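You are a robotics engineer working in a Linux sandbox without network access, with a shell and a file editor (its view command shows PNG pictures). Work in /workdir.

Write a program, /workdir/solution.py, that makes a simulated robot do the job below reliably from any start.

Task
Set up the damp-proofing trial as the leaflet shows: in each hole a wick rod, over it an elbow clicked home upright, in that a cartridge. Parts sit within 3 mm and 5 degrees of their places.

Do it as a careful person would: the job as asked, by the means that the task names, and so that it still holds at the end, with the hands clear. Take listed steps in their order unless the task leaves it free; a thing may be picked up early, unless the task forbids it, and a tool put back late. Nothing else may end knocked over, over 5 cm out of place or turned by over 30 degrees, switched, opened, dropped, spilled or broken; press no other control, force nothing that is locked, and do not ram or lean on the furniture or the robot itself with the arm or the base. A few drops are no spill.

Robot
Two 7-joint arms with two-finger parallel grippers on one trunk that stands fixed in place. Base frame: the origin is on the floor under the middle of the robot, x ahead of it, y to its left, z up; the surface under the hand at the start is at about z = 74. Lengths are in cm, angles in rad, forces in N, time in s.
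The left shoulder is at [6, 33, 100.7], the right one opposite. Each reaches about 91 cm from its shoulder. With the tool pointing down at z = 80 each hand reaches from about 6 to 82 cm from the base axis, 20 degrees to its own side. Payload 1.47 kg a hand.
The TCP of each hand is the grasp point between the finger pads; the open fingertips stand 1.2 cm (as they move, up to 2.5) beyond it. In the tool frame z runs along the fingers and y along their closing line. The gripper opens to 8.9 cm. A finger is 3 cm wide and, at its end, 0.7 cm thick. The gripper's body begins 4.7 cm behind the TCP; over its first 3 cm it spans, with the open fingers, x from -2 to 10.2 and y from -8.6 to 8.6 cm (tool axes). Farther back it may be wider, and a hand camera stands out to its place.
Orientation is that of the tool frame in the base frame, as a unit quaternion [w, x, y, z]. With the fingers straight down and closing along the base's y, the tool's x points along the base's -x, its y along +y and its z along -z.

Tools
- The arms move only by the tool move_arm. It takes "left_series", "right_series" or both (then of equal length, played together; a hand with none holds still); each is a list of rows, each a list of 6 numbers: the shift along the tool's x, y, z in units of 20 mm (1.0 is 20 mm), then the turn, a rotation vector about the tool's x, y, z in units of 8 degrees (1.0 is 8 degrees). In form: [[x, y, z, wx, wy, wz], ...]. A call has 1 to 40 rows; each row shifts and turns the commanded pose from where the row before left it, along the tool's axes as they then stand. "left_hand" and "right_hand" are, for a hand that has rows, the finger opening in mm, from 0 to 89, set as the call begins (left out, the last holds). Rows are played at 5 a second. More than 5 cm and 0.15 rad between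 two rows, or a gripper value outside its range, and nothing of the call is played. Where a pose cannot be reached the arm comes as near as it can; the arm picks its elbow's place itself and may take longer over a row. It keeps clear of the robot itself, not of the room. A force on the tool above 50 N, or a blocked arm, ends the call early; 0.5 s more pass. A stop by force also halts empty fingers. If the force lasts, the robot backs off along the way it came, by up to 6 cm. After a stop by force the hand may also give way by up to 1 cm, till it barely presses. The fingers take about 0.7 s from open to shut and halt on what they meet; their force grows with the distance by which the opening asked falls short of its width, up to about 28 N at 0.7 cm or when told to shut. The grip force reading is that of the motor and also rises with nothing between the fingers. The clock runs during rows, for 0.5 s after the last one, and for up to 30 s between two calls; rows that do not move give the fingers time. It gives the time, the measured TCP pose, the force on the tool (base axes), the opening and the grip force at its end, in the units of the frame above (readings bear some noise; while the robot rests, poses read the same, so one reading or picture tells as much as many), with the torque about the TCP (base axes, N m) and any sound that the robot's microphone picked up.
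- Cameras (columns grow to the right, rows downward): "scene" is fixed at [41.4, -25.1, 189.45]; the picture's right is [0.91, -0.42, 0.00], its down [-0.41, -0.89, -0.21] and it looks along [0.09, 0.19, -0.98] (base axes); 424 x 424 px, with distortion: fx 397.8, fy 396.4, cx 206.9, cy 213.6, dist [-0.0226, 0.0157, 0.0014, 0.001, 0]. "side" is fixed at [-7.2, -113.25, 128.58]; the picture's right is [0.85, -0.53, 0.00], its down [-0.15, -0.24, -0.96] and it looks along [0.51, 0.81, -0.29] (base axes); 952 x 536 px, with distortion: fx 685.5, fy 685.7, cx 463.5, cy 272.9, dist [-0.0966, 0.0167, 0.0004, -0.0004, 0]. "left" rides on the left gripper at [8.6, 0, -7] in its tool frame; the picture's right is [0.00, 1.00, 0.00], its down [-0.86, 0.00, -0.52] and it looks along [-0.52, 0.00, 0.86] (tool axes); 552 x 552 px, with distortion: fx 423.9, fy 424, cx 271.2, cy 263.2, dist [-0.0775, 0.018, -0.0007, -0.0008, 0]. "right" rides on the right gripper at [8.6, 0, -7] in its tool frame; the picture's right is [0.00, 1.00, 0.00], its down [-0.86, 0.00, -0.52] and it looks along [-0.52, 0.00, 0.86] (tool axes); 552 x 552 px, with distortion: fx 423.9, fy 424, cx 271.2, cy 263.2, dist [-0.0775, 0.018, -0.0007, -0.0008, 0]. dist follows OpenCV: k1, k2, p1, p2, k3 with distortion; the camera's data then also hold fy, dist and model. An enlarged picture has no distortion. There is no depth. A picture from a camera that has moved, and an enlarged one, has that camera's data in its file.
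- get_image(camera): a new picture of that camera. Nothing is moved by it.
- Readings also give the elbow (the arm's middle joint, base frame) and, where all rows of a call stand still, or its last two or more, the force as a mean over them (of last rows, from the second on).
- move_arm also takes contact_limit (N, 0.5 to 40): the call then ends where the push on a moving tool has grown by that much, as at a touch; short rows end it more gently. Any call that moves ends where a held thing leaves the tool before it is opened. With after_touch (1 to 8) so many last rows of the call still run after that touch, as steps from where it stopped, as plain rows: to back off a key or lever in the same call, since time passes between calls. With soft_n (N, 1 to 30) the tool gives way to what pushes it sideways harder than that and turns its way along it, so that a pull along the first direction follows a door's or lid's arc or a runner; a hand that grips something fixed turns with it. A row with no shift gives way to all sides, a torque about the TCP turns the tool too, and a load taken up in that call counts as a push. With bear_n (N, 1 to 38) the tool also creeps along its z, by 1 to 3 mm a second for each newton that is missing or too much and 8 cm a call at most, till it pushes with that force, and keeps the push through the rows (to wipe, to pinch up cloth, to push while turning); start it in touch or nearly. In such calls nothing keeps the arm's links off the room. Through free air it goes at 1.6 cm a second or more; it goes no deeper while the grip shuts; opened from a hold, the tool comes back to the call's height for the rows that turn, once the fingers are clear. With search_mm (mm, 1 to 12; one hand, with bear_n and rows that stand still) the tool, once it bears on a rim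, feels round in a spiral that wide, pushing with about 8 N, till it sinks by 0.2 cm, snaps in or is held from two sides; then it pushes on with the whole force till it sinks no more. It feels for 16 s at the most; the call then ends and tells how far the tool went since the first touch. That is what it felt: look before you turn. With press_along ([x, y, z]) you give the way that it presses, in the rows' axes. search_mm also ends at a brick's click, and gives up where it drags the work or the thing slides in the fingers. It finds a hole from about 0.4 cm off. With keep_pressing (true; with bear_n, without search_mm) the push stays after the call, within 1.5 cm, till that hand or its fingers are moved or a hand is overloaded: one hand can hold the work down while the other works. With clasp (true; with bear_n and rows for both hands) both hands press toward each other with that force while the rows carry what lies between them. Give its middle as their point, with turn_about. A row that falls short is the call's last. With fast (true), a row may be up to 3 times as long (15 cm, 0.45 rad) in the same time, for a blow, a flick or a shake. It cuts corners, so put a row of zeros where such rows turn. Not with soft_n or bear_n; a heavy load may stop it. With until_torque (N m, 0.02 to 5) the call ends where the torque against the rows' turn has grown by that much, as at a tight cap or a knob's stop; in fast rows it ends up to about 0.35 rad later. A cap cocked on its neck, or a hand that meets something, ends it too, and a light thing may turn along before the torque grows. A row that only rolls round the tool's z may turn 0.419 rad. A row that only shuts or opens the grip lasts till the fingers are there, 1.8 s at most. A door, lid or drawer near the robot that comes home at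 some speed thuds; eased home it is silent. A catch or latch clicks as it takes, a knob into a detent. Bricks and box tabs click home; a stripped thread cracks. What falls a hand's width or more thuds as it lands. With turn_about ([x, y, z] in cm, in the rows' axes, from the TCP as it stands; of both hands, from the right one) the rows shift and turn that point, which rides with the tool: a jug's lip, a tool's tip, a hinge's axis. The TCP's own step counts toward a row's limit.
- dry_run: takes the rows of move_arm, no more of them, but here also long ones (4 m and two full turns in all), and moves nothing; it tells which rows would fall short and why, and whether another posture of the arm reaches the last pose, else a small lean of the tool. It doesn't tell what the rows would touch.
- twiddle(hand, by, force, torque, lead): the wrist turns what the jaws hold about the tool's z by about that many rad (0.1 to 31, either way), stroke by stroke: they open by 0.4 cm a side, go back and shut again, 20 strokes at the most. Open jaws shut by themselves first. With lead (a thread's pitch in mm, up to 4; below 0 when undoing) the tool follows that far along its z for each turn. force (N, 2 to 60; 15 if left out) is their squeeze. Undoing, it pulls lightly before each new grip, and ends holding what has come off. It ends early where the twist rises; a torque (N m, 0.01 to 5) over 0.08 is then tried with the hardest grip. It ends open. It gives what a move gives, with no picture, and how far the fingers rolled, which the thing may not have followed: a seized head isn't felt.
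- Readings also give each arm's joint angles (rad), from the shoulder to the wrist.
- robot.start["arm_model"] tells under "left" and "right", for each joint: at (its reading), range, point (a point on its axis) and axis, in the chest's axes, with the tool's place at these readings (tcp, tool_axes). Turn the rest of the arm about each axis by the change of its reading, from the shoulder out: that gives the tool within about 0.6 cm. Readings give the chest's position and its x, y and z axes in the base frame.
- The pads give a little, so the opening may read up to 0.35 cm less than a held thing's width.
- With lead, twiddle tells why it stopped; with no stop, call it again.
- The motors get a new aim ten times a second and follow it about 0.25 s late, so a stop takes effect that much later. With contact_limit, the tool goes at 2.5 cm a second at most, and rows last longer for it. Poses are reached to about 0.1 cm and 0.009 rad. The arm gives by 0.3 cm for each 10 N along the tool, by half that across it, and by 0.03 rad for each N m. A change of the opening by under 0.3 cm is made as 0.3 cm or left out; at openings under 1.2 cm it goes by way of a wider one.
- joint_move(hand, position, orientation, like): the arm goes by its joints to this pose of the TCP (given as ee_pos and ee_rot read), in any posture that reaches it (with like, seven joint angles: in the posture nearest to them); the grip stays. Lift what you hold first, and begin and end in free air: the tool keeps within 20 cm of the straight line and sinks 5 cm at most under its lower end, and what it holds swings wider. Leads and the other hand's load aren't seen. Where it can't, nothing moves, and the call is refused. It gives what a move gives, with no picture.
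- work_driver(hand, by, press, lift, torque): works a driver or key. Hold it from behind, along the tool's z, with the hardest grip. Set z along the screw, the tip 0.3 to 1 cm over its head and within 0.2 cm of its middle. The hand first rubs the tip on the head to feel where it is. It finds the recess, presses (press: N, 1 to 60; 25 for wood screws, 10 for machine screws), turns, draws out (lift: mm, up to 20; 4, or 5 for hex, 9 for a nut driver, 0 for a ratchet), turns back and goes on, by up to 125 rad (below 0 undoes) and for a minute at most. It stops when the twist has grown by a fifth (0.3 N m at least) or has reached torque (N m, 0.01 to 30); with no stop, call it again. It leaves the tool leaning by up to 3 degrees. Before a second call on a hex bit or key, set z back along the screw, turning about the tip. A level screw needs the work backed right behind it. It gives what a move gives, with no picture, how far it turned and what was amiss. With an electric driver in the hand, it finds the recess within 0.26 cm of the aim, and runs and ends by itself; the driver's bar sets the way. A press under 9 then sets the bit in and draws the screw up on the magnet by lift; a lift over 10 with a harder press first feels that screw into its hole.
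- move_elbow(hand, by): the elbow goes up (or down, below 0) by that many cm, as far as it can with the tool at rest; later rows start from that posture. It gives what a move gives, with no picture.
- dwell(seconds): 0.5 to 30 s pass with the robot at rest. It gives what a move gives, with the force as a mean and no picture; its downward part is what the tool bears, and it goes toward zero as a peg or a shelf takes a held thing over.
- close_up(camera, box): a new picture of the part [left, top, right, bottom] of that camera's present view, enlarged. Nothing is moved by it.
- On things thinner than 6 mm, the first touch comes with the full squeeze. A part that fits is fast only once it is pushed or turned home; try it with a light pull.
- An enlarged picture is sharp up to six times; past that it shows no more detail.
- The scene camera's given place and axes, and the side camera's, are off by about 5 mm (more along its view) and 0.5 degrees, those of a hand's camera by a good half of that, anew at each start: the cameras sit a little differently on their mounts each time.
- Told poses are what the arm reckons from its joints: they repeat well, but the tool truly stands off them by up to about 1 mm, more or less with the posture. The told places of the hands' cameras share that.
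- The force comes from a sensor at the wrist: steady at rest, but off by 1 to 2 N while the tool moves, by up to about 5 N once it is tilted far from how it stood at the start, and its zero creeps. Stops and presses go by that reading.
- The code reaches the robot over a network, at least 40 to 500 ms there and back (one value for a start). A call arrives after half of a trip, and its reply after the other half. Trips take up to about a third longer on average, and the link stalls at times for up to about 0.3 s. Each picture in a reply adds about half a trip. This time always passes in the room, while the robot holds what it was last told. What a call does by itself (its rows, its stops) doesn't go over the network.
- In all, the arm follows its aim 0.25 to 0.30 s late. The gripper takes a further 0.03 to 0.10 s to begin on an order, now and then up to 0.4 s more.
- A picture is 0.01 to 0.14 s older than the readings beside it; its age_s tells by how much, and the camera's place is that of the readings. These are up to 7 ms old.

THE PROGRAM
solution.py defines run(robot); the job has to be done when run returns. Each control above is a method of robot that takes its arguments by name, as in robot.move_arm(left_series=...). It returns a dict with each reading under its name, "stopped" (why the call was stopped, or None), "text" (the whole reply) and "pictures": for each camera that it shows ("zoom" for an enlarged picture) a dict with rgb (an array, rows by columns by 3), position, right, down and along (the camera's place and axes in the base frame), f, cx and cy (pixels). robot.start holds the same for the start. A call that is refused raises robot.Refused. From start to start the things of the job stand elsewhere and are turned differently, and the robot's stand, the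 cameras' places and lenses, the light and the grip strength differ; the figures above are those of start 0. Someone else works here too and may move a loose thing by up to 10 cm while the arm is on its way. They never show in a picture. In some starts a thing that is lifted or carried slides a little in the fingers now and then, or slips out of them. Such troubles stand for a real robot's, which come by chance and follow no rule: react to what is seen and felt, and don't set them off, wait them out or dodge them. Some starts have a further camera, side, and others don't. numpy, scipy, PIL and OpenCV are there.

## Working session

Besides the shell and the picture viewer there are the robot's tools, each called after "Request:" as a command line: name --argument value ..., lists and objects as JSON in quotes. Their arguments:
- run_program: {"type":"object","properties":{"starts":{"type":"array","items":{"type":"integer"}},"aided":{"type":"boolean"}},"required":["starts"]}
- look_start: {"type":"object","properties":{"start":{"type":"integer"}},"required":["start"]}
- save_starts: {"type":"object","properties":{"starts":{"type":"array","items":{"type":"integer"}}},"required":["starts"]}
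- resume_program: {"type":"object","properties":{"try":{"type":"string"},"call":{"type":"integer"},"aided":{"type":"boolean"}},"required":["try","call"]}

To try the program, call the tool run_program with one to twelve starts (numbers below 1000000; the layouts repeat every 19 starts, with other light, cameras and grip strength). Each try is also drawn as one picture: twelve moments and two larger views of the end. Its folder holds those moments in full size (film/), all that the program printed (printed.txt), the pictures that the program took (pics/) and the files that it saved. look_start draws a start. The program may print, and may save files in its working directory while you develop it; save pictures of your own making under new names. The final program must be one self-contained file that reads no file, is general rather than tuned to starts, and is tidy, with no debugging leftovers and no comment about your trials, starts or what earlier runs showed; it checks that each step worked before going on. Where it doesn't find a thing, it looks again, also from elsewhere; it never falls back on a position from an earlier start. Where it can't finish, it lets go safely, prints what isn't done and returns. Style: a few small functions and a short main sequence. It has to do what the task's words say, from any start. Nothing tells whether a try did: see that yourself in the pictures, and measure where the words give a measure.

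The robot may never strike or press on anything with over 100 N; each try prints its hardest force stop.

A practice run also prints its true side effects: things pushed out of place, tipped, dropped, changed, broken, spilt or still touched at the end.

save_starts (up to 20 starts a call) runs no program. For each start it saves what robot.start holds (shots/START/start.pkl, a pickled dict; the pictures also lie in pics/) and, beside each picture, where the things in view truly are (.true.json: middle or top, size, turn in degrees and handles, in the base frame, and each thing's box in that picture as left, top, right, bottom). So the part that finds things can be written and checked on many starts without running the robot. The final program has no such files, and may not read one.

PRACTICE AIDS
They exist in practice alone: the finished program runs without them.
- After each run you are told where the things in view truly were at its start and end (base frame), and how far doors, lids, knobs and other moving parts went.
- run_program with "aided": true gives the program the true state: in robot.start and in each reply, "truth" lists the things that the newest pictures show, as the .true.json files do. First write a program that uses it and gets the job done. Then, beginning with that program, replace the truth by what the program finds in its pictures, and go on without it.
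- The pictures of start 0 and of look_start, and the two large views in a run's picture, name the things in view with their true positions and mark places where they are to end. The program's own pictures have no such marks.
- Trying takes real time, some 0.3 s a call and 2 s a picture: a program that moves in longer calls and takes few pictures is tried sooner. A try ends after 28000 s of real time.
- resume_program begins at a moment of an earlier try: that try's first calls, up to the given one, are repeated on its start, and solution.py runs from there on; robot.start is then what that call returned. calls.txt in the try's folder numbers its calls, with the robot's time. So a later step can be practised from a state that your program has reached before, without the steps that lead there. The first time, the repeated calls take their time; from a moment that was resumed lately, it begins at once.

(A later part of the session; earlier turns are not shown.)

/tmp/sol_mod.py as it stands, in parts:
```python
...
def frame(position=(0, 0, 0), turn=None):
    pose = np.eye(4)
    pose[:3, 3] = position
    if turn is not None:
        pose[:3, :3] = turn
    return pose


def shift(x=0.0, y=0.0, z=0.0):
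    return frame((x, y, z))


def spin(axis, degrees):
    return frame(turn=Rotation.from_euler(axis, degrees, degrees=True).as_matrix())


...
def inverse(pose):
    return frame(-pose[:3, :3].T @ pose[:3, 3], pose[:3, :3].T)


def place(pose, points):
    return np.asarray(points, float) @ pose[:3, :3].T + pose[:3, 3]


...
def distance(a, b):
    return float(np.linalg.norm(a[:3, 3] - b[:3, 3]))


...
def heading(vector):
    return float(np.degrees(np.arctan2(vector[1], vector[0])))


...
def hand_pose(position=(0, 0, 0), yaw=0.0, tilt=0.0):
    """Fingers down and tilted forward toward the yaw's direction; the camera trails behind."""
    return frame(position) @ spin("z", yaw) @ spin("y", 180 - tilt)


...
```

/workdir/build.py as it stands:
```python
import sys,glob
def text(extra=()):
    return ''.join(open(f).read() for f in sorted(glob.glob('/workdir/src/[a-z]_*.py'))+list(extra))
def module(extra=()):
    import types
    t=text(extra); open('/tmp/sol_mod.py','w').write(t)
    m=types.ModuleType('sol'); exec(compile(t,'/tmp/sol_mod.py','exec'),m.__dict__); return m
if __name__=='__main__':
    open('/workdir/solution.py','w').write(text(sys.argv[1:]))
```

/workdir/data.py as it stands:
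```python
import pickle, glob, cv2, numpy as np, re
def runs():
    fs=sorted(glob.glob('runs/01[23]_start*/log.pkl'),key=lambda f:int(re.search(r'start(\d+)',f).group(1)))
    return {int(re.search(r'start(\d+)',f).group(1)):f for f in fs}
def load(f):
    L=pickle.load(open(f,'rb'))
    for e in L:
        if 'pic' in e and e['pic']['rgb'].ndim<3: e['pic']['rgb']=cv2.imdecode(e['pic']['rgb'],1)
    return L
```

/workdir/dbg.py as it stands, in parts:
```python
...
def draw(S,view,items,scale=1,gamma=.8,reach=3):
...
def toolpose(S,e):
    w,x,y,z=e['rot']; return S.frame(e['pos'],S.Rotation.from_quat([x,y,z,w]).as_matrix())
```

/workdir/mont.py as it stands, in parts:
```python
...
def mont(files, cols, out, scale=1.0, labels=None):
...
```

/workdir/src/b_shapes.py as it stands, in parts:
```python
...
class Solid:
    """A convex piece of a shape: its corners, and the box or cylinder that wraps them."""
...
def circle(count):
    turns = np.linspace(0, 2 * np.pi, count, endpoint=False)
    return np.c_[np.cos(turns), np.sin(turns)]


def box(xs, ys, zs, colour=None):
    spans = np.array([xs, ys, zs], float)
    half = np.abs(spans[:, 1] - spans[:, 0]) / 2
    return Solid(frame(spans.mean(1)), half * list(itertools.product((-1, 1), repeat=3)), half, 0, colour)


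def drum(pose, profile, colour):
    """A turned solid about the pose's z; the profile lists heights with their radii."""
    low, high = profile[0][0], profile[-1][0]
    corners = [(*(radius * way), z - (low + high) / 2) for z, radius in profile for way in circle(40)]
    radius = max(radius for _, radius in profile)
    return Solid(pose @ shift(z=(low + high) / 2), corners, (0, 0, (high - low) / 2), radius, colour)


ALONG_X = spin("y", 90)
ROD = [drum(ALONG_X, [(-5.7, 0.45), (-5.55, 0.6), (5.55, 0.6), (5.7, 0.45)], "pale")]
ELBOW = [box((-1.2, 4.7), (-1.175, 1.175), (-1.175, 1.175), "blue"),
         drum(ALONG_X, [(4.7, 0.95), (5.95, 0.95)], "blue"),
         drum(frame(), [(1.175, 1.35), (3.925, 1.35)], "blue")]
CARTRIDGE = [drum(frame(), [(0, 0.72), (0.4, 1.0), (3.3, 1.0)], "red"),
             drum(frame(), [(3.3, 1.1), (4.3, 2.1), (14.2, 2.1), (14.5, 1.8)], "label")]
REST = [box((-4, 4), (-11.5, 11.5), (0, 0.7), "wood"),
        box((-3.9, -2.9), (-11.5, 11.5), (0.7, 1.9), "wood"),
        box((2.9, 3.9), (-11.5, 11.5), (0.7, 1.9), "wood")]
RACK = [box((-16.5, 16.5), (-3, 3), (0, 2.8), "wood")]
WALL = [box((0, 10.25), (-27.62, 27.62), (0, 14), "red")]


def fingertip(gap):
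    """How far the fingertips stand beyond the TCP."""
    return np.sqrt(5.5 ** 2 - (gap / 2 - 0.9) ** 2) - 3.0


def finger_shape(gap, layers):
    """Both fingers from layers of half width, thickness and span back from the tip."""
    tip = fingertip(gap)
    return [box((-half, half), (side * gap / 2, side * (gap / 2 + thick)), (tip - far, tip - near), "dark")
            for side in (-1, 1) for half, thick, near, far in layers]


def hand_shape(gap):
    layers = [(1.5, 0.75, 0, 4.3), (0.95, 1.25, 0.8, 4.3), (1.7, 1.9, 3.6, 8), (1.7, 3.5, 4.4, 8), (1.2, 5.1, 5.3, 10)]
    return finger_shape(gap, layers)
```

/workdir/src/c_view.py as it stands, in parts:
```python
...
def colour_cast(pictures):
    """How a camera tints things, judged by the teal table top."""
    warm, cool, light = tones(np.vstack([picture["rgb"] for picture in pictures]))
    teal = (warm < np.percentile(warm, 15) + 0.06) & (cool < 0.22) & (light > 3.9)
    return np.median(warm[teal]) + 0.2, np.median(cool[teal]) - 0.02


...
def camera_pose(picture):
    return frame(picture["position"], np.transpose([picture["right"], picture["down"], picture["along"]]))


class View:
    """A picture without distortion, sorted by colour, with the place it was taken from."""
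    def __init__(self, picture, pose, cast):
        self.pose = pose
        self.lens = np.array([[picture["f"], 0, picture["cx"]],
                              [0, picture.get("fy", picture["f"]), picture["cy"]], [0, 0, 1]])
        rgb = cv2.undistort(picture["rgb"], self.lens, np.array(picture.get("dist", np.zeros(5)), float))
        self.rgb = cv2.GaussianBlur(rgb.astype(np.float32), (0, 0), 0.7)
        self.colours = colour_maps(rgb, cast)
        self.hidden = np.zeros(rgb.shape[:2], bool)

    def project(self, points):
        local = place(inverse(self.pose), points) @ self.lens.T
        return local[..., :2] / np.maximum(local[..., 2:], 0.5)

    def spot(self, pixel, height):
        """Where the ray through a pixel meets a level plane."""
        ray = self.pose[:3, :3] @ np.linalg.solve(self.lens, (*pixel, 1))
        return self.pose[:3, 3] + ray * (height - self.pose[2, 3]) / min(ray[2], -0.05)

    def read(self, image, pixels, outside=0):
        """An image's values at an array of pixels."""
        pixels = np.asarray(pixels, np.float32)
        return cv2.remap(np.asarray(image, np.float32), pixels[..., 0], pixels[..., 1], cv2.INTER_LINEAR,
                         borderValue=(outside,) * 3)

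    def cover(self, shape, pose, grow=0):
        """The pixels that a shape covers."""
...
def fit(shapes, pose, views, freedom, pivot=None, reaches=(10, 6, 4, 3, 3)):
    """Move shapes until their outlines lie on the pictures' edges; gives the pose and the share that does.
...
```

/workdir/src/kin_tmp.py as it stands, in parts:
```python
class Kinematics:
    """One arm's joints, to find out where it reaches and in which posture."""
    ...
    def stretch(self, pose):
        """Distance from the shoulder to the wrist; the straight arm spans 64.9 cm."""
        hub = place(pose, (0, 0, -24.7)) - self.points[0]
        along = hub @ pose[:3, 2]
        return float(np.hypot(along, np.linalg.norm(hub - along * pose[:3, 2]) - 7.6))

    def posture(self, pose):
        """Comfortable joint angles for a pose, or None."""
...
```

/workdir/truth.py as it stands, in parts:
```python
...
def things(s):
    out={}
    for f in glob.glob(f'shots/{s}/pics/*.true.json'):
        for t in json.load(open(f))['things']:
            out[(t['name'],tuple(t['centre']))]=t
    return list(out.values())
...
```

```bash
cd /workdir
python3 - <<'EOF'
import re
t=open('src/b_shapes.py').read()
t=t[:t.index('ALONG_X = ')]+'''ALONG_X = spin("y", 90)
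ROD = [drum(ALONG_X, [(-5.7, 0.45), (-5.55, 0.6), (5.55, 0.6), (5.7, 0.45)], "pale")]
ELBOW = [box((-1.2, 4.7), (-1.175, 1.175), (-1.175, 1.175), "blue"),
         drum(frame(), [(1.175, 1.35), (3.925, 1.35)], "blue"),
         drum(ALONG_X, [(4.7, 0.95), (5.95, 0.95)], "blue")]
CARTRIDGE = [drum(frame(), [(3.3, 1.1), (4.3, 2.1), (14.2, 2.1), (14.5, 1.8)], "label"),
             drum(frame(), [(0, 0.72), (0.4, 1.0), (3.3, 1.0)], "red")]
REST = [box((-4, 4), (-11.5, 11.5), (0, 0.7), "wood"),
        box((-3.9, -2.9), (-11.5, 11.5), (0.7, 1.7), "wood"),
        box((2.9, 3.9), (-11.5, 11.5), (0.7, 1.7), "wood")]
RACK = [box((-16.5, 16.5), (-3, 3), (0, 2.8), "wood")]

TABLE_Z = 74.0
WALL = [box((0, 10.25), (-27.62, 27.62), (0, 14), "red")]
LEAFLET_STAND = [box((23, 50), (-25, 25), (0, 13)), box((26, 50), (-23, 23), (13, 24)), box((32, 50), (-23, 23), (24, 42))]
HOLES = [shift(0, y, 7) for y in (-20, -10, 0, 10, 20)]
MOUTH = [drum(shift(0.09, 0, 0.1) @ spin("y", 85.5), [(0, 1.09), (0.01, 1.09)], "dark")]


def fingers(gap, layers):
    """Both fingers, from layers of half width, span outward from the pad and span back from the tip."""
    tip = fingertip(gap)
    return [box((-half, half), (side * (gap / 2 + inner), side * (gap / 2 + outer)), (tip - far, tip - near), "dark")
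            for side in (-1, 1) for half, inner, outer, near, far in layers]


def fingertip(gap):
    """How far the fingertips stand beyond the TCP."""
    return np.sqrt(5.5 ** 2 - (gap / 2 - 0.9) ** 2) - 3.11


PADS = [(1.405, -0.02, 0.165, 0.07, 4.1), (1.49, 0.165, 0.765, 0, 4.2), (0.95, 0.5, 1.27, 1.09, 4.2)]
LINKS = [(1.7, 0, 1.9, 3.5, 8), (1.7, 0, 3.5, 4.3, 8), (1.2, 0, 5.1, 5.2, 10)]
PALM = [box((-2.6, 2.6), (-5.5, 5.5), (-11, -5.3)), box((-6.2, 4.2), (-6, 6), (-22, -10.3)),
        box((7.3, 10.5), (-1.6, 1.6), (-10, -5.9)), box((2, 9), (-1.2, 1.2), (-13.5, -8.8))]
'''
open('src/b_shapes.py','w').write(t)
EOF
cat > src/d_kinds.py <<'EOF'


# ---------------------------------------------------------------- the kinds of things

class Kind:
    """What is known beforehand about one kind of thing."""

    def __init__(self, name, shape, girth, postures, count=len(HOLES)):
        self.name, self.shape, self.girth, self.count = name, shape, girth, count
        self.colour = shape[0].colour
        self.corners = np.vstack([solid.corners[::max(1, len(solid.corners) // 16)] for solid in shape])
        self.skin = np.vstack([solid.skin(1.0) for solid in shape])
        self.middle = (self.skin.min(0) + self.skin.max(0)) / 2
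        self.size = np.ptp(self.skin, axis=0).max()
        self.restings = [shift(z=TABLE_Z) @ spin("z", yaw) @ posture for posture, yaws in postures for yaw in yaws]


HALF_TURN, FULL_TURN = range(0, 180, 6), range(0, 360, 15)
rack = Kind("rack", RACK, 1.8, [(frame(), HALF_TURN)], 1)
rest = Kind("wick rest", REST, 1.0, [(frame(), HALF_TURN)], 1)
rod = Kind("wick rod", ROD, 0.4, [(shift(z=2.0), HALF_TURN), (shift(z=0.6), HALF_TURN)])
elbow = Kind("elbow", ELBOW, 0.8, [(shift(z=1.175), FULL_TURN), (shift(z=1.2) @ spin("x", 87), FULL_TURN),
                                   (shift(z=1.2) @ spin("x", -87), FULL_TURN), (shift(z=1.3) @ spin("y", -90), FULL_TURN)])
cartridge = Kind("cartridge", CARTRIDGE, 1.5, [(frame(), [0]), (shift(z=2.1) @ ALONG_X, FULL_TURN)])
EOF
cat > src/e_bench.py <<'EOF'


# ---------------------------------------------------------------- what stands on the table

ON_TABLE = (1, 1, 0.02, 0.05, 0.05, 8)


class Thing:
    def __init__(self, kind, pose, seen_from=np.inf):
        self.kind, self.pose, self.seen_from, self.hole = kind, pose, seen_from, None

    def middle(self):
        return place(self.pose, self.kind.middle)


def overhead(views, colour, height):
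    """A map of a colour on a level plane: one cell for each square centimetre of GROUND."""
    points = np.dstack([GROUND, np.full(GROUND.shape[:2], height)])
    return sum(view.read(view.colours[colour] * ~view.hidden, view.project(points)) for view in views)


GROUND = np.dstack(np.meshgrid(np.arange(0, 121.0), np.arange(-100, 101.0), indexing="ij"))


def find_wall(views):
    """The pose of the middle of the wall's front foot, or None."""
    votes = np.minimum(*[np.clip(overhead(views, "red", z) - overhead(views, "teal", z), -1, 1)
                         for z in (TABLE_Z + 1, TABLE_Z + 13.5)])
    guesses = []
    for yaw in range(-45, 46, 3):
        stamp = np.zeros((61, 61), np.float32)
        footprint = place(spin("z", yaw), WALL[0].corners - (5, 0, 0))[:, 1::-1]
        cv2.fillConvexPoly(stamp, cv2.convexHull(np.round(0.96 * footprint + 30).astype(np.int32)), 1)
        score = cv2.filter2D(votes, -1, stamp / stamp.sum(), borderType=cv2.BORDER_CONSTANT)
        guesses.append((score.max(), *GROUND[np.unravel_index(score.argmax(), score.shape)], yaw))
    score, x, y, yaw = max(guesses)
    pose, share = fit([WALL], shift(x, y, TABLE_Z) @ spin("z", yaw) @ shift(-5), [(view, view.hidden) for view in views],
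                      (3, 3, 0.01, 0.01, 0.01, 5), reaches=(20, 12, 8, 5, 3))
    return pose if score > 0.5 and share > 0.3 else None


def find_table(views):
    """The outline of the table top."""
    teal = cv2.morphologyEx((overhead(views, "teal", TABLE_Z) > 0.7).astype(np.uint8), cv2.MORPH_OPEN, np.ones((5, 5)))
    count, labels, stats, middles = cv2.connectedComponentsWithStats(teal)
    ours = [n for n in range(1, count) if stats[n, cv2.CC_STAT_AREA] > 60 and abs(middles[n, 0] - 100) < 60]
    return cv2.convexHull(GROUND[np.isin(labels, ours)].astype(np.float32))


class Bench:
    """The wall, the table and every thing on it, kept up to date from pictures."""

    def __init__(self, wall, table):
        self.wall, self.table, self.things = wall, table, []

    def all(self, kind):
        return [thing for thing in self.things if thing.kind is kind]

    def loose(self, kind):
        return [thing for thing in self.all(kind) if thing.hole is None]

    def inland(self, point):
        """How far a point lies from the table's edge."""
        return cv2.pointPolygonTest(self.table, (float(point[0]), float(point[1])), True)

    def gap(self, shape, pose, points):
        local = place(inverse(pose), points)
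        return min(solid.gap(local).min() for solid in shape)

    def hiding(self, view, kind, pose, itself=None):
        """The pixels where something else stands in front of a thing."""
        eye, hidden = view.pose[:3, 3], view.hidden.copy()
        away = np.linalg.norm(place(pose, kind.middle) - eye)
        for other in self.things:
            nearer = np.linalg.norm(other.middle() - eye) < away or kind.colour == "wood"
            if other is not itself and other.kind.colour != "wood" and nearer:
                hidden |= view.cover(other.kind.shape, other.pose, 3)
        sight = eye + np.linspace(0.3, 0.93, 15)[:, None, None] * (place(pose, kind.corners) - eye)
        if self.gap(WALL, self.wall, sight.reshape(-1, 3)) < -0.3:
            hidden |= view.cover(WALL, self.wall, 4)
        return hidden

    def examine(self, view, kind, pose, freedom=ON_TABLE, itself=None):
        """Fit a thing to a picture: its pose, how well that matches, and how much of it shows."""
        hidden = self.hiding(view, kind, pose, itself)
        shown = view.read(~hidden, view.project(place(pose, kind.corners))[None]).mean()
        if shown < 0.2:
            return pose, 0.0, shown
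        pose, share = fit([kind.shape], pose, [(view, hidden)], freedom, frame(place(pose, kind.middle)))
        area = view.cover(kind.shape[:1], pose) & ~hidden
        fill = view.colours[kind.colour][area].mean() if area.any() else 0
        return pose, min(share * (1.5 if kind.colour == "wood" else 1), fill), shown

    def observe(self, view):
        """Follow the known things in a picture, forget those that are gone and add new ones."""
        eye = view.pose[:3, 3]
        for thing in sorted(self.things, key=lambda thing: np.linalg.norm(thing.middle() - eye)):
            if thing.hole is None:
                pose, match, shown = self.examine(view, thing.kind, thing.pose, itself=thing)
                away = np.linalg.norm(thing.middle() - eye) / max(shown, 0.1) ** 2
                if match > 0.6 and (away < 1.2 * thing.seen_from or shown > 0.9 and distance(pose, thing.pose) > 0.8):
                    thing.pose, thing.seen_from = pose, away
                elif match < 0.4 and shown > 0.6:
                    self.things.remove(thing)
        for kind in (cartridge, elbow, rack, rest, rod):
            self.discover(view, kind)

    def discover(self, view, kind):
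        """Try to explain each patch of a kind's colour that no known thing accounts for."""
        known = view.hidden | view.cover(LEAFLET_STAND, self.wall, 3)
        for thing in self.things:
            if thing.kind.colour != "wood" or kind.colour == "wood":
                known |= view.cover(thing.kind.shape, thing.pose, 3)
        colour = view.colours[kind.colour]
        evidence = (colour - view.colours["teal"] if kind.colour == "wood" else 2 * colour - 1) * ~known
        girth = cv2.distanceTransform((evidence > 0.2).astype(np.uint8), cv2.DIST_L2, 3) * self.pixel_size(view)
        for _ in range(12):
            if girth.max() < kind.girth:
                break
            seed = np.array(np.unravel_index(girth.argmax(), girth.shape)[::-1])
            thing = self.identify(view, kind, seed, evidence)
            if thing:
                self.things.append(thing)
                explained = view.cover(kind.shape, thing.pose, 3)
                evidence[explained], girth[explained] = 0, 0
            cv2.circle(girth, tuple(map(int, seed)), int(max(2.0, 2 * kind.girth) / self.pixel_size(view)[seed[1], seed[0]]), 0, -1)

    def pixel_size(self, view):
        """The width of each pixel on the table, in cm; nothing where it does not show the table."""
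        if view.sizes is None:
            rows, columns = np.indices(view.hidden.shape)
            fall = np.dstack([columns, rows, np.ones_like(rows)]) @ (view.pose[:3, :3] @ np.linalg.inv(view.lens))[2]
            sizes = (view.pose[2, 3] - TABLE_Z) / np.maximum(-fall, 0.05) / view.lens[0, 0]
            points = [(*corner, z) for corner in self.table[:, 0] for z in (TABLE_Z, TABLE_Z + 10)]
            over_table = view.cover([Solid(frame(), points, (0, 0, 0), 0, None)], frame())
            view.sizes = (sizes * (sizes < 0.2) * over_table).astype(np.float32)
        return view.sizes

    def identify(self, view, kind, seed, evidence):
        """The thing that best explains the patch round a pixel, if any does."""
        best = (0.62, None)
        for pose in [pose for pose in guess_poses(view, kind, seed, evidence) if self.possible(kind, pose)][:4]:
            pose, match, shown = self.examine(view, kind, pose)
            if match > best[0] and shown > (0.3 if kind is cartridge else 0.55) and self.possible(kind, pose):
                away = np.linalg.norm(place(pose, kind.middle) - view.pose[:3, 3]) / shown ** 2
                best = (match + 0.05, Thing(kind, pose, away))
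        return best[1]

    def possible(self, kind, pose):
        """Whether a thing could rest like this."""
        middle, skin = place(pose, kind.middle), place(pose, kind.skin)
        if self.inland(middle) < -1 or self.gap(WALL + LEAFLET_STAND, self.wall, skin) < -1:
            return False
        if kind is rod and self.all(rest):
            on_rest = any(self.gap(REST, thing.pose, [middle * (1, 1, 0) + (0, 0, TABLE_Z)]) < 0.5 for thing in self.all(rest))
            return on_rest == (middle[2] > TABLE_Z + 1.3)
        return True


def guess_poses(view, kind, seed, evidence):
    """Resting poses of a thing that cover a pixel, those that agree best with the evidence first."""
    away = np.linalg.norm(view.spot(seed, TABLE_Z + kind.middle[2]) - view.pose[:3, 3])
    scale = 44 * away / (kind.size * view.lens[0, 0])
    lens = np.float32([[scale, 0, 64 - scale * seed[0]], [0, scale, 64 - scale * seed[1]]])
    window = cv2.warpAffine(cv2.GaussianBlur(evidence, (0, 0), 0.4 / scale), lens, (129, 129))
    guesses = []
    for resting in kind.restings:
        middle, pixel = place(resting, kind.middle), seed
        for _ in range(2):
            pose, stamp = frame(view.spot(pixel, middle[2]) - middle) @ resting, np.zeros((65, 65), np.float32)
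            for solid in kind.shape:
                corners = 8 * (scale * (view.project(place(pose, solid.corners)) - pixel) + 32)
                cv2.fillConvexPoly(stamp, cv2.convexHull(corners.astype(np.int32)), 1, shift=3)
            score = cv2.matchTemplate(window, stamp, cv2.TM_CCORR) - 1e4 * (1 - stamp[::-1, ::-1])
            pixel = seed + (np.array(cv2.minMaxLoc(score)[3]) - 32) / scale
        guesses.append((-score.max(), frame(view.spot(pixel, middle[2]) - middle) @ resting))
    return [pose for _, pose in sorted(guesses, key=lambda guess: guess[0])]
EOF
sed -i 's/        self.hidden = np.zeros(rgb.shape\[:2\], bool)/        self.hidden, self.sizes = np.zeros(rgb.shape[:2], bool), None/' src/c_view.py
cat > t11.py <<'EOF'
import data, build, cv2, numpy as np, dbg, mont, pickle, sys, time
S=build.module(); np.set_printoptions(precision=2,suppress=True,linewidth=200)
NAMES={'wick rod':'wick rod','feed elbow':'elbow','fluid cartridge':'cartridge','wick rest':'wick rest','cartridge block':'rack'}
def centre(t): return S.place(t.pose,(2.3,0,1.35)) if t.kind is S.elbow else t.middle()
def compare(bench,truth):
    out=[]; used=set(); worst={}
    for t in truth:
        c=[x for x in bench.things if x.kind.name==NAMES.get(t['name'])]
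        x=min(c,key=lambda x:np.linalg.norm(centre(x)-t['centre']),default=None)
        if x is None or np.linalg.norm(centre(x)-t['centre'])>2.5: out.append(f"MISS {t['name']} {t['centre']}"); continue
        used.add(id(x)); d=np.linalg.norm(centre(x)-t['centre']); a=0
        if x.kind in (S.rod,S.elbow):
            m=360 if x.kind is S.elbow else 180; a=abs((S.heading(x.pose[:3,0])-t['yaw']-90+m/2)%m-m/2)
        w=worst.setdefault(x.kind.name,[0,0]); w[0]=max(w[0],round(float(d),2)); w[1]=max(w[1],round(a,1))
    out+=[f'EXTRA {x.kind.name} {centre(x)} z{x.pose[2,:3]}' for x in bench.things if id(x) not in used]
    return worst,out
def calibrate(E,cast):
    p=dict(E[0]['pic']); p['rgb']=np.max([e['pic']['rgb'] for e in E[:3]],0)
    mount=S.inverse(dbg.toolpose(S,E[0]))@S.camera_pose(E[0]['pic']); v=S.View(p,mount,cast); v.hidden[480:]=True
    P,q=S.fit([S.fingers(E[0]['gap'],S.PADS)],np.eye(4),[(v,v.hidden)],(.2,.2,.4,.17,.17,.17),pivot=mount,reaches=(24,14,8,5,3,3))
    return S.inverse(mount)@S.inverse(P)@mount
if __name__=='__main__':
  R=data.runs()
  for s in [int(a) for a in sys.argv[1:]] or R:
    L=data.load(R[s]); t0=time.time()
    for h in ('left','right'):
        E=[e for e in L if e['hand']==h]; cast=S.colour_cast([e['pic'] for e in E[:2]]); fix=calibrate(E,cast)
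        for e in E:
            e['v']=v=S.View(e['pic'],S.camera_pose(e['pic'])@fix,cast); v.hidden=v.cover(S.fingers(e['gap'],S.PADS+S.LINKS[:2]),dbg.toolpose(S,e),4)
    V=[e['v'] for e in L if e['tag']=='survey']; wall=S.find_wall(V); bench=S.Bench(wall,S.find_table(V)); ims=[]
    for e in L:
        bench.observe(e['v'])
        if len(sys.argv)==2: ims.append(dbg.draw(S,e['v'],[(t.kind.shape,t.pose) for t in bench.things]))
    truth={(t['name'],tuple(t['centre'])):t for e in L for t in e['truth']}.values()
    w,o=compare(bench,truth); tb=S.place(S.inverse(wall),np.c_[bench.table[:,0],bench.table[:,0,0]*0])
    print(s,wall[:2,3],round(S.heading(wall[:3,0]),2),tb.min(0)[:2].round(),tb.max(0)[:2].round(),w,round(time.time()-t0,1)); [print('    ',x) for x in o]
    if ims: mont.mont(ims,4,'v/a.png',.8)
EOF
python3 t11.py
```

```text
19 [60.86  3.13] -0.14 [-28. -65.] [47. 65.] {'wick rod': [1.6, 0.8], 'cartridge': [0.31, 0], 'elbow': [0.44, 1.1], 'wick rest': [0.29, 0], 'rack': [0.6, 0]} 18.8
20 [50.92 12.98] 0.38 [-27. -65.] [48. 64.] {'wick rod': [1.42, 0.4], 'cartridge': [0.45, 0], 'elbow': [0.25, 0.6], 'wick rest': [0.18, 0], 'rack': [0.37, 0]} 22.0
21 [55.94  2.98] -0.03 [-27. -65.] [48. 64.] {'wick rod': [1.66, 0.6], 'cartridge': [0.2, 0], 'elbow': [0.13, 1.2], 'wick rest': [0.08, 0], 'rack': [0.14, 0]} 21.5
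     MISS fluid cartridge [68.4, -9.2, 81.2]
22 [60.92 12.93] 0.08 [-27. -65.] [48. 64.] {'wick rod': [1.96, 0.5], 'cartridge': [0.19, 0], 'elbow': [0.14, 0.5], 'wick rest': [0.54, 0], 'rack': [0.69, 0]} 20.2
     EXTRA wick rod [46.61  8.42 74.6 ] z[ 0. -0.  1.]
     EXTRA wick rod [42.66 -0.97 76.  ] z[-0.  0.  1.]
25 [50.96  3.15] -0.33 [-27. -64.] [48. 65.] {'wick rod': [1.5, 0.2], 'cartridge': [0.17, 0], 'elbow': [0.18, 1.5], 'wick rest': [0.18, 0], 'rack': [0.21, 0]} 19.4
26 [51.03  2.9 ] 0.4 [-27. -65.] [48. 64.] {'wick rod': [1.75, 0.1], 'cartridge': [0.31, 0], 'elbow': [0.24, 0.7], 'wick rest': [0.33, 0], 'rack': [0.11, 0]} 17.1
27 [55.81 -2.08] 0.64 [-28. -64.] [48. 64.] {'wick rod': [1.54, 0.5], 'cartridge': [0.1, 0], 'elbow': [0.42, 0.9], 'wick rest': [0.28, 0], 'rack': [0.39, 0]} 14.9
29 [60.96 17.93] -0.06 [-27. -65.] [48. 60.] {'wick rod': [1.67, 0.1], 'cartridge': [0.3, 0], 'elbow': [0.17, 1.8], 'wick rest': [0.22, 0], 'rack': [0.71, 0]} 15.1
     MISS fluid cartridge [76.1, 3.1, 81.2]
30 [45.93 -2.06] 0.06 [-27. -65.] [48. 64.] {'wick rod': [1.53, 0.1], 'cartridge': [0.11, 0], 'elbow': [0.1, 1.0], 'rack': [0.07, 0]} 19.3
     MISS wick rest [25.9, 5.2, 74.9]
     MISS leaflet [80.7, -2.5, 99.3]
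31 [50.93 12.94] 0.26 [-27. -65.] [48. 64.] {'wick rod': [1.51, 0.4], 'cartridge': [0.15, 0], 'elbow': [0.18, 0.6], 'wick rest': [0.18, 0], 'rack': [0.18, 0]} 15.2
33 [55.84 -1.71] -0.04 [-27. -65.] [47. 65.] {'wick rod': [2.01, 0.6], 'cartridge': [0.35, 0], 'elbow': [0.33, 0.9], 'wick rest': [0.42, 0], 'rack': [0.32, 0]} 21.1
     EXTRA wick rod [47.56  6.31 74.6 ] z[0. 0. 1.]
36 [61.09  8.02] -0.35 [-28. -64.] [48. 64.] {'wick rod': [2.33, 0.5], 'cartridge': [0.13, 0], 'elbow': [0.25, 1.1], 'rack': [0.63, 0]} 15.7
     MISS wick rest [43.8, 13.0, 74.9]
37 [55.91 -2.01] 0.22 [-27. -64.] [48. 64.] {'wick rod': [1.65, 0.6], 'cartridge': [0.2, 0], 'elbow': [0.16, 0.8], 'wick rest': [0.21, 0], 'rack': [0.36, 0]} 22.4
```

```bash
cd /workdir && python3 - <<'EOF'
t=open('src/e_bench.py').read()
a=t.index('    def observe(self, view):'); b=t.index('    def discover(self')
t=t[:a]+'''    def observe(self, views):
        """Follow the known things in pictures, forget those that are gone and add new ones."""
        for kind, view in itertools.product((rack, rest, cartridge, elbow, rod), views):
            for thing in self.loose(kind):
                self.follow(view, thing)
            self.discover(view, kind)

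    def follow(self, view, thing):
        pose, match, shown = self.examine(view, thing.kind, thing.pose, itself=thing)
        away = np.linalg.norm(thing.middle() - view.pose[:3, 3]) / max(shown, 0.1) ** 2
        if match > 0.6 and (away < 1.2 * thing.seen_from or shown > 0.9 and distance(pose, thing.pose) > 0.8):
            thing.pose, thing.seen_from = pose, away
        if shown > 0.6 and (match < 0.4 or not self.possible(thing.kind, thing.pose)):
            self.things.remove(thing)

'''+t[b:]
t=t.replace('''        fill = view.colours[kind.colour][area].mean() if area.any() else 0
        return pose, min(share * (1.5 if kind.colour == "wood" else 1), fill), shown
''','''        colour = view.colours[kind.colour]
        if kind.colour == "wood":
            colour, share = np.maximum(colour, view.colours["pale"]) - view.colours["teal"], 1.5 * share
        return pose, min(share, colour[area].mean() if area.any() else 0), shown
''')
open('src/e_bench.py','w').write(t)
t=open('t11.py').read()
t=t.replace("""    for e in L:
        bench.observe(e['v'])
""","""    bench.observe(V)
    for e in L:
        if e['tag']!='survey': bench.observe([e['v']])
""")
open('t11.py','w').write(t)
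EOF
python3 t11.py; cat > t12.py <<'EOF'
import build, pickle, numpy as np, truth
S=build.module(); W={}
for s in range(19):
    d=pickle.load(open(f'shots/{s}/start.pkl','rb')); V=[]
    for n in ('scene','left','right'):
        p=d['pictures'][n]; V.append(S.View(p,S.camera_pose(p),S.colour_cast([p])))
    w=S.find_wall(V); print(s,None if w is None else w[:2,3].round(1),end='; ')
    if w is not None: W[s]=(round((w[0,3]-.875)/5)*5+.875,round((w[1,3]-3)/5)*5+3)
print(W)
EOF
python3 t12.py
```

```text
19 [60.86  3.13] -0.14 [-28. -65.] [47. 65.] {'wick rod': [0.25, 0.8], 'cartridge': [0.31, 0], 'elbow': [0.44, 1.1], 'wick rest': [0.29, 0], 'rack': [0.2, 0]} 12.8
20 [50.92 12.98] 0.38 [-27. -65.] [48. 64.] {'wick rod': [0.24, 0.3], 'cartridge': [0.45, 0], 'elbow': [0.25, 0.6], 'wick rest': [0.15, 0], 'rack': [0.22, 0]} 16.8
21 [55.94  2.98] -0.03 [-27. -65.] [48. 64.] {'wick rod': [0.2, 0.6], 'cartridge': [0.2, 0], 'elbow': [0.13, 1.2], 'wick rest': [0.3, 0], 'rack': [0.14, 0]} 14.4
     MISS fluid cartridge [68.4, -9.2, 81.2]
22 [60.92 12.93] 0.08 [-27. -65.] [48. 64.] {'wick rod': [0.21, 0.3], 'cartridge': [0.19, 0], 'elbow': [0.14, 0.5], 'wick rest': [0.24, 0], 'rack': [0.69, 0]} 10.2
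     EXTRA wick rod [42.66 -0.97 76.  ] z[-0.  0.  1.]
25 [50.96  3.15] -0.33 [-27. -64.] [48. 65.] {'wick rod': [0.31, 0.2], 'cartridge': [0.17, 0], 'elbow': [0.18, 1.5], 'wick rest': [0.18, 0], 'rack': [0.21, 0]} 18.5
26 [51.03  2.9 ] 0.4 [-27. -65.] [48. 64.] {'wick rod': [0.27, 0.1], 'cartridge': [0.31, 0], 'elbow': [0.24, 0.7], 'wick rest': [0.09, 0], 'rack': [0.12, 0]} 14.3
27 [55.81 -2.08] 0.64 [-28. -64.] [48. 64.] {'wick rod': [0.11, 0.4], 'cartridge': [0.1, 0], 'elbow': [0.42, 0.9], 'wick rest': [0.28, 0], 'rack': [0.39, 0]} 14.7
29 [60.96 17.93] -0.06 [-27. -65.] [48. 60.] {'wick rod': [0.06, 0.1], 'cartridge': [0.3, 0], 'elbow': [0.17, 1.8], 'wick rest': [0.22, 0], 'rack': [0.71, 0]} 13.6
     MISS fluid cartridge [76.1, 3.1, 81.2]
30 [45.93 -2.06] 0.06 [-27. -65.] [48. 64.] {'wick rod': [0.13, 0.1], 'cartridge': [0.11, 0], 'elbow': [0.1, 1.0], 'rack': [0.07, 0], 'wick rest': [0.07, 0]} 15.4
     MISS leaflet [80.7, -2.5, 99.3]
31 [50.93 12.94] 0.26 [-27. -65.] [48. 64.] {'wick rod': [0.17, 0.4], 'cartridge': [0.15, 0], 'elbow': [0.18, 0.6], 'wick rest': [0.16, 0], 'rack': [0.18, 0]} 15.6
33 [55.84 -1.71] -0.04 [-27. -65.] [47. 65.] {'wick rod': [0.34, 0.6], 'cartridge': [0.35, 0], 'elbow': [0.33, 0.9], 'wick rest': [0.7, 0], 'rack': [0.32, 0]} 16.4
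36 [61.09  8.02] -0.35 [-28. -64.] [48. 64.] {'wick rod': [0.17, 0.5], 'cartridge': [0.13, 0], 'elbow': [0.25, 1.1], 'wick rest': [0.06, 0], 'rack': [0.63, 0]} 13.6
37 [55.91 -2.01] 0.22 [-27. -64.] [48. 64.] {'wick rod': [0.12, 0.6], 'cartridge': [0.2, 0], 'elbow': [0.16, 0.8], 'wick rest': [0.16, 0], 'rack': [0.36, 0]} 14.4
0 [61.   2.8]; 1 [50.8 13. ]; 2 [55.7  2.9]; 3 [60.4 13.1]; 4 [65.9  8.2]; 5 [56.1  7.9]; 6 [51.2  2.8]; 7 [51.2  3.2]; 8 [55.7 -2.1]; 9 [60.6 12.8]; 10 [61.2 17.8]; 11 [46.1 -2.2]; 12 [50.7 13.2]; 13 [45.8 12.5]; 14 [56.1 -2.4]; 15 [51.   2.5]; 16 [55.6  8.1]; 17 [60.4  7.9]; 18 [56.  -2.1]; {0: (60.875, 3), 1: (50.875, 13), 2: (55.875, 3), 3: (60.875, 13), 4: (65.875, 8), 5: (55.875, 8), 6: (50.875, 3), 7: (50.875, 3), 8: (55.875, -2), 9: (60.875, 13), 10: (60.875, 18), 11: (45.875, -2), 12: (50.875, 13), 13: (45.875, 13), 14: (55.875, -2), 15: (50.875, 3), 16: (55.875, 8), 17: (60.875, 8), 18: (55.875, -2)}
```

```bash
cd /workdir && ls src
echo "W={0: (60.875, 3), 1: (50.875, 13), 2: (55.875, 3), 3: (60.875, 13), 4: (65.875, 8), 5: (55.875, 8), 6: (50.875, 3), 7: (50.875, 3), 8: (55.875, -2), 9: (60.875, 13), 10: (60.875, 18), 11: (45.875, -2), 12: (50.875, 13), 13: (45.875, 13), 14: (55.875, -2), 15: (50.875, 3), 16: (55.875, 8), 17: (60.875, 8), 18: (55.875, -2)}" > walls.py
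cut -c1-190 runs/011_start0/printed.txt | head -30; echo; cut -c1-170 runs/008_start0/printed.txt | sed -n 8,40p
```

```text
a_geom.py
b_shapes.py
c_view.py
collect.py
d_kinds.py
e_bench.py
kin_tmp.py
[58.54 12.85 82.78] e [ 0.03 -0.01  0.04] a [ 0.3  0.3 -0.2] F [-0.4, -1.7, -1.4] T [-0.04, 0.01, -0.03] gap 2.4 28.4 t 55.7 []
[58.69 12.83 82.73] e [-0.42 -0.03 -0.01] a [ 0.3  0.8 -0.1] F [-11.5, 0.3, 3.0] T [0.0, 0.03, 0.03] gap 2.4 27.9 t 57.4 []
[58.71 12.83 82.74] e [-0.6  -0.03 -0.  ] a [ 0.4  0.9 -0.2] F [-15.9, 1.4, 4.0] T [-0.01, 0.08, 0.05] gap 2.4 27.7 t 58.8 []
[58.72 12.83 82.75] e [-0.79 -0.03  0.01] a [ 0.4  1.1 -0.2] F [-18.8, 1.5, 5.2] T [-0.02, 0.1, 0.07] gap 2.4 27.8 t 60.1 []
[58.74 12.83 82.76] e [-0.97 -0.03  0.02] a [ 0.4  1.4 -0.2] F [-24.9, 2.5, 9.0] T [0.0, 0.14, 0.08] gap 2.4 27.8 t 61.4 []
[58.85 12.78 82.74] e [-1.06 -0.08 -0.  ] a [ 0.6  1.4 -0. ] F [-26.8, 3.0, 8.3] T [0.07, 0.05, 0.12] gap 2.4 27.6 t 62.8 ['heard: snap']
[58.84 12.79 82.73] e [ 0.08 -0.07 -0.01] a [0.4 0.9 0.1] F [2.9, -1.9, -1.8] T [0.08, 0.41, 0.06] gap 2.4 28.2 t 64.1 []
[58.84 12.79 82.73] e [ 0.08 -0.07 -0.01] a [0.4 0.9 0.1] F [-0.3, 0.1, -0.1] T [-0.01, -0.05, -0.01] gap 4.52 0.1 t 66.1 []
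[57.54 13.03 89.72] e [-0.07  0.02 -0.03] a [0.1 0.2 0. ] F [-0.2, 0.2, -0.1] T [-0.03, -0.03, -0.01] gap 4.52 0.0 t 67.4 []
    feed elbow [58.5, 12.9, 82.3] -90.0 90 [79.7, 85.0]
[58.81 12.86 82.81] e [0.05 0.   0.07] a [ 0.2 -0.   0.2] F [0.0, 0.1, 0.4] T [-0.02, -0.01, -0.01] gap 4.52 0.1 t 69.1 []
[58.75 12.81 82.72] e [-0.01 -0.05 -0.02] a [ 0.2 -0.   0.1] F [0.8, -1.7, 0.1] T [-0.06, -0.05, 0.0] gap 2.4 27.7 t 70.4 []
[58.75 12.9  82.67] e [-0.01 -0.11 -0.08] a [ 2.1 -0.  -0. ] F [1.0, -3.7, 0.2] T [0.87, -0.01, 0.03] gap 2.48 27.9 t 71.8 []
[58.75 12.89 82.68] e [-0.01 -0.12 -0.07] a [ 2.2 -0.  -0. ] F [-0.3, 0.1, 0.0] T [-0.01, -0.04, -0.01] gap 4.48 0.0 t 73.7 []
[57.63 12.93 89.83] e [ 0.02 -0.08  0.08] a [ 0.2  0.2 -0.1] F [-0.4, -0.1, -0.1] T [0.0, -0.06, -0.01] gap 4.48 0.1 t 75.1 []
    feed elbow [58.5, 12.9, 82.3] -90.0 90 [79.7, 85.0]
[58.74 13.02 82.73] e [-0.02  0.01 -0.02] a [ 0.2  0.3 -0.1] F [-0.3, -0.2, 0.2] T [0.01, -0.04, 0.0] gap 4.48 0.0 t 76.8 []
[58.73 12.95 82.77] e [-0.03 -0.06  0.02] a [ 0.5  0.3 -0.1] F [-1.3, -2.2, 0.2] T [0.09, -0.05, -0.02] gap 2.52 28.2 t 78.1 []
[58.72 12.95 82.78] e [ 0.51 -0.06  0.03] a [ 0.6 -0.   0. ] F [11.7, -4.9, -0.2] T [0.19, 0.04, 0.02] gap 2.52 28.2 t 79.5 []
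    feed elbow [58.5, 12.9, 82.3] -90.0 90 [79.7, 85.0]

[56.2  13.05 97.03] e [0.   0.05 0.03] a [-0.1  0.  -0.3] F [0.0, 0.1, -1.7] T [-0.02, 0.0, 0.0] gap 4.16 27.5 t 84.7 ['stops so far: 1, the hardest at 52 N']
    fluid cartridge [56.4, 13.1, 91.7] 83.0 0 [84.5, 99.0]
[56.31 12.99 96.72] e [ 0.11 -0.01  0.72] a [-0.2 -0.2 -0.3] F [-1.5, 0.9, 9.1] T [0.08, 0.11, -0.01] gap 4.16 28.1 t 86.4 ['stops so far: 1, the hardest at 52 N']
    fluid cartridge [56.5, 13.0, 91.4] 83.0 1 [84.1, 98.7]
[56.39 12.97 96.39] e [ 0.19 -0.03  1.09] a [-0.3 -0.5 -0.2] F [-0.7, 1.1, 13.1] T [0.11, 0.08, 0.0] gap 4.16 27.8 t 88.0 ['stops so far: 1, the hardest at 52 N']
    fluid cartridge [56.5, 13.0, 91.1] 83.0 1 [83.8, 98.4]
[56.44 12.95 95.95] e [ 0.24 -0.05  1.05] a [-0.3 -0.7 -0.3] F [-0.6, 1.0, 12.9] T [0.1, 0.05, 0.0] gap 4.16 27.7 t 89.3 ['stops so far: 1, the hardest at 52 N']
    fluid cartridge [56.5, 13.0, 90.7] 83.0 2 [83.4, 98.0]
[56.42 12.95 95.67] e [ 0.22 -0.05  1.07] a [-0.3 -0.7 -0.2] F [-0.4, 1.1, 13.0] T [0.1, -0.01, -0.01] gap 4.16 27.4 t 90.6 ['stops so far: 1, the hardest at 52 N']
    fluid cartridge [56.5, 13.0, 90.4] 83.0 2 [83.1, 97.7]
[56.4  12.94 95.48] e [ 0.2  -0.06  1.08] a [-0.3 -0.7 -0.2] F [-0.1, 1.0, 12.9] T [0.11, 0.0, -0.01] gap 4.16 28.4 t 92.0 ['stops so far: 1, the hardest at 52 N']
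    fluid cartridge [56.5, 13.0, 90.2] 83.0 2 [82.9, 97.5]
[56.4  12.95 95.24] e [ 0.2  -0.05  1.04] a [-0.3 -0.7 -0.2] F [-0.1, 1.0, 12.9] T [0.09, -0.01, 0.0] gap 4.16 28.5 t 93.3 ['stops so far: 1, the hardest at 52 N']
    fluid cartridge [56.5, 13.0, 90.0] 83.0 2 [82.6, 97.3]
[56.42 12.97 95.05] e [ 0.22 -0.03  1.05] a [-0.3 -0.7 -0.3] F [-0.3, 0.7, 13.0] T [0.04, 0.03, 0.0] gap 4.16 27.7 t 94.7 ['stops so far: 1, the hardest at 52 N']
    fluid cartridge [56.5, 13.0, 89.8] 83.0 2 [82.4, 97.1]
[56.42 12.91 94.86] e [ 0.22 -0.09  1.06] a [-0.3 -0.7 -0.2] F [-0.5, 1.1, 13.1] T [0.12, 0.01, -0.01] gap 4.16 27.6 t 96.0 ['stops so far: 1, the hardest at 52 N']
    fluid cartridge [56.5, 13.0, 89.6] 83.0 2 [82.3, 96.9]
[56.43 12.91 94.82] e [ 0.23 -0.09  1.22] a [-0.3 -0.7 -0.3] F [-1.6, 0.9, 15.2] T [0.11, 0.06, 0.0] gap 4.16 28.0 t 97.3 ['stops so far: 1, the hardest at 52 N']
    fluid cartridge [56.5, 13.0, 89.5] 83.0 2 [82.2, 96.9]
[56.43 12.9  94.82] e [ 0.   -0.01  0.  ] a [-0.3 -0.5 -0.3] F [2.1, -0.5, -0.8] T [-0.09, -0.21, 0.0] gap 4.16 27.7 t 98.3 ['stops so far: 1, the hardest at 52 N']
[56.34 12.97 94.82] e [-0.09  0.06  0.  ] a [-0.1  0.1 -0.3] F [0.0, 0.1, -0.1] T [-0.01, 0.0, -0.01] gap 6.96 0.0 t 99.6 ['stops so far: 1, the hardest at 52 N']
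[ 53.92  13.   104.03] e [-0.08  0.    0.03] a [-0.1  0.  -0.5] F [-0.3, -0.1, 0.0] T [0.01, -0.04, -0.01] gap 6.96 0.0 t 101.2 ['stops so far: 1, the hardest at 52 N']
    fluid cartridge [56.5, 13.0, 89.5] 83.0 2 [82.2, 96.9]
    feed elbow [58.5, 13.0, 82.3] -90.0 90 [79.8, 84.9]
```

```bash
cd /workdir && cat > t13.py <<'EOF'
import build, pickle, numpy as np, time
S=build.module(['src/kin_tmp.py']); S.MAX_STRETCH=64; np.set_printoptions(precision=2,suppress=True,linewidth=200)
d=pickle.load(open('shots/0/start.pkl','rb'))
for h in ('left','right'):
    K=S.Kinematics(d,h); print(h,K.points[0])
    for y in (-20,-5,10,25,38):
        r=[]
        for yaw in (-35,0,35,90):
            P=S.hand_pose((52,y,83),yaw,10); t=time.time(); q=K.posture(P)
            r.append('   none   ' if q is None else f'{q[2]:5.2f} {q[6]:5.2f}')
        print(y,round(K.stretch(S.hand_pose((52,y,83),0,10)),1),' | '.join(r),round(time.time()-t,3))
EOF
python3 t13.py
```

```text
left [  6.    32.99 100.72]
-20 60.2  0.30 -2.71 | -0.25 -2.28 | -0.25 -1.65 |    none    0.0
-5 49.2 -1.10  2.64 | -0.25 -2.41 | -0.25 -1.75 | -0.25 -0.87 0.002
10 40.5 -0.80  2.62 | -0.25 -2.62 | -0.25 -1.91 | -0.25 -1.01 0.002
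25 35.4 -0.25  2.50 |  0.00 -2.90 | -0.25 -2.17 | -0.25 -1.22 0.002
38 34.9 -0.25  2.15 | -1.10  2.67 | -0.25 -2.51 | -0.25 -1.47 0.002
right [  6.   -33.01 100.72]
-20 36.6 -0.25 -2.07 |  0.00 -2.76 | -0.25  2.63 | -0.25  1.53 0.002
-5 43.1 -0.25 -1.85 | -0.25 -2.54 | -0.80  2.68 | -0.25  1.80 0.002
10 52.7 -0.25 -1.72 | -0.25 -2.36 |  0.60 -2.65 | -0.25  2.05 0.002
25 64.2    none    |    none    |  0.30 -2.70 | -0.25  2.31 0.002
38 75.0    none    |    none    |    none    |    none    0.0
```

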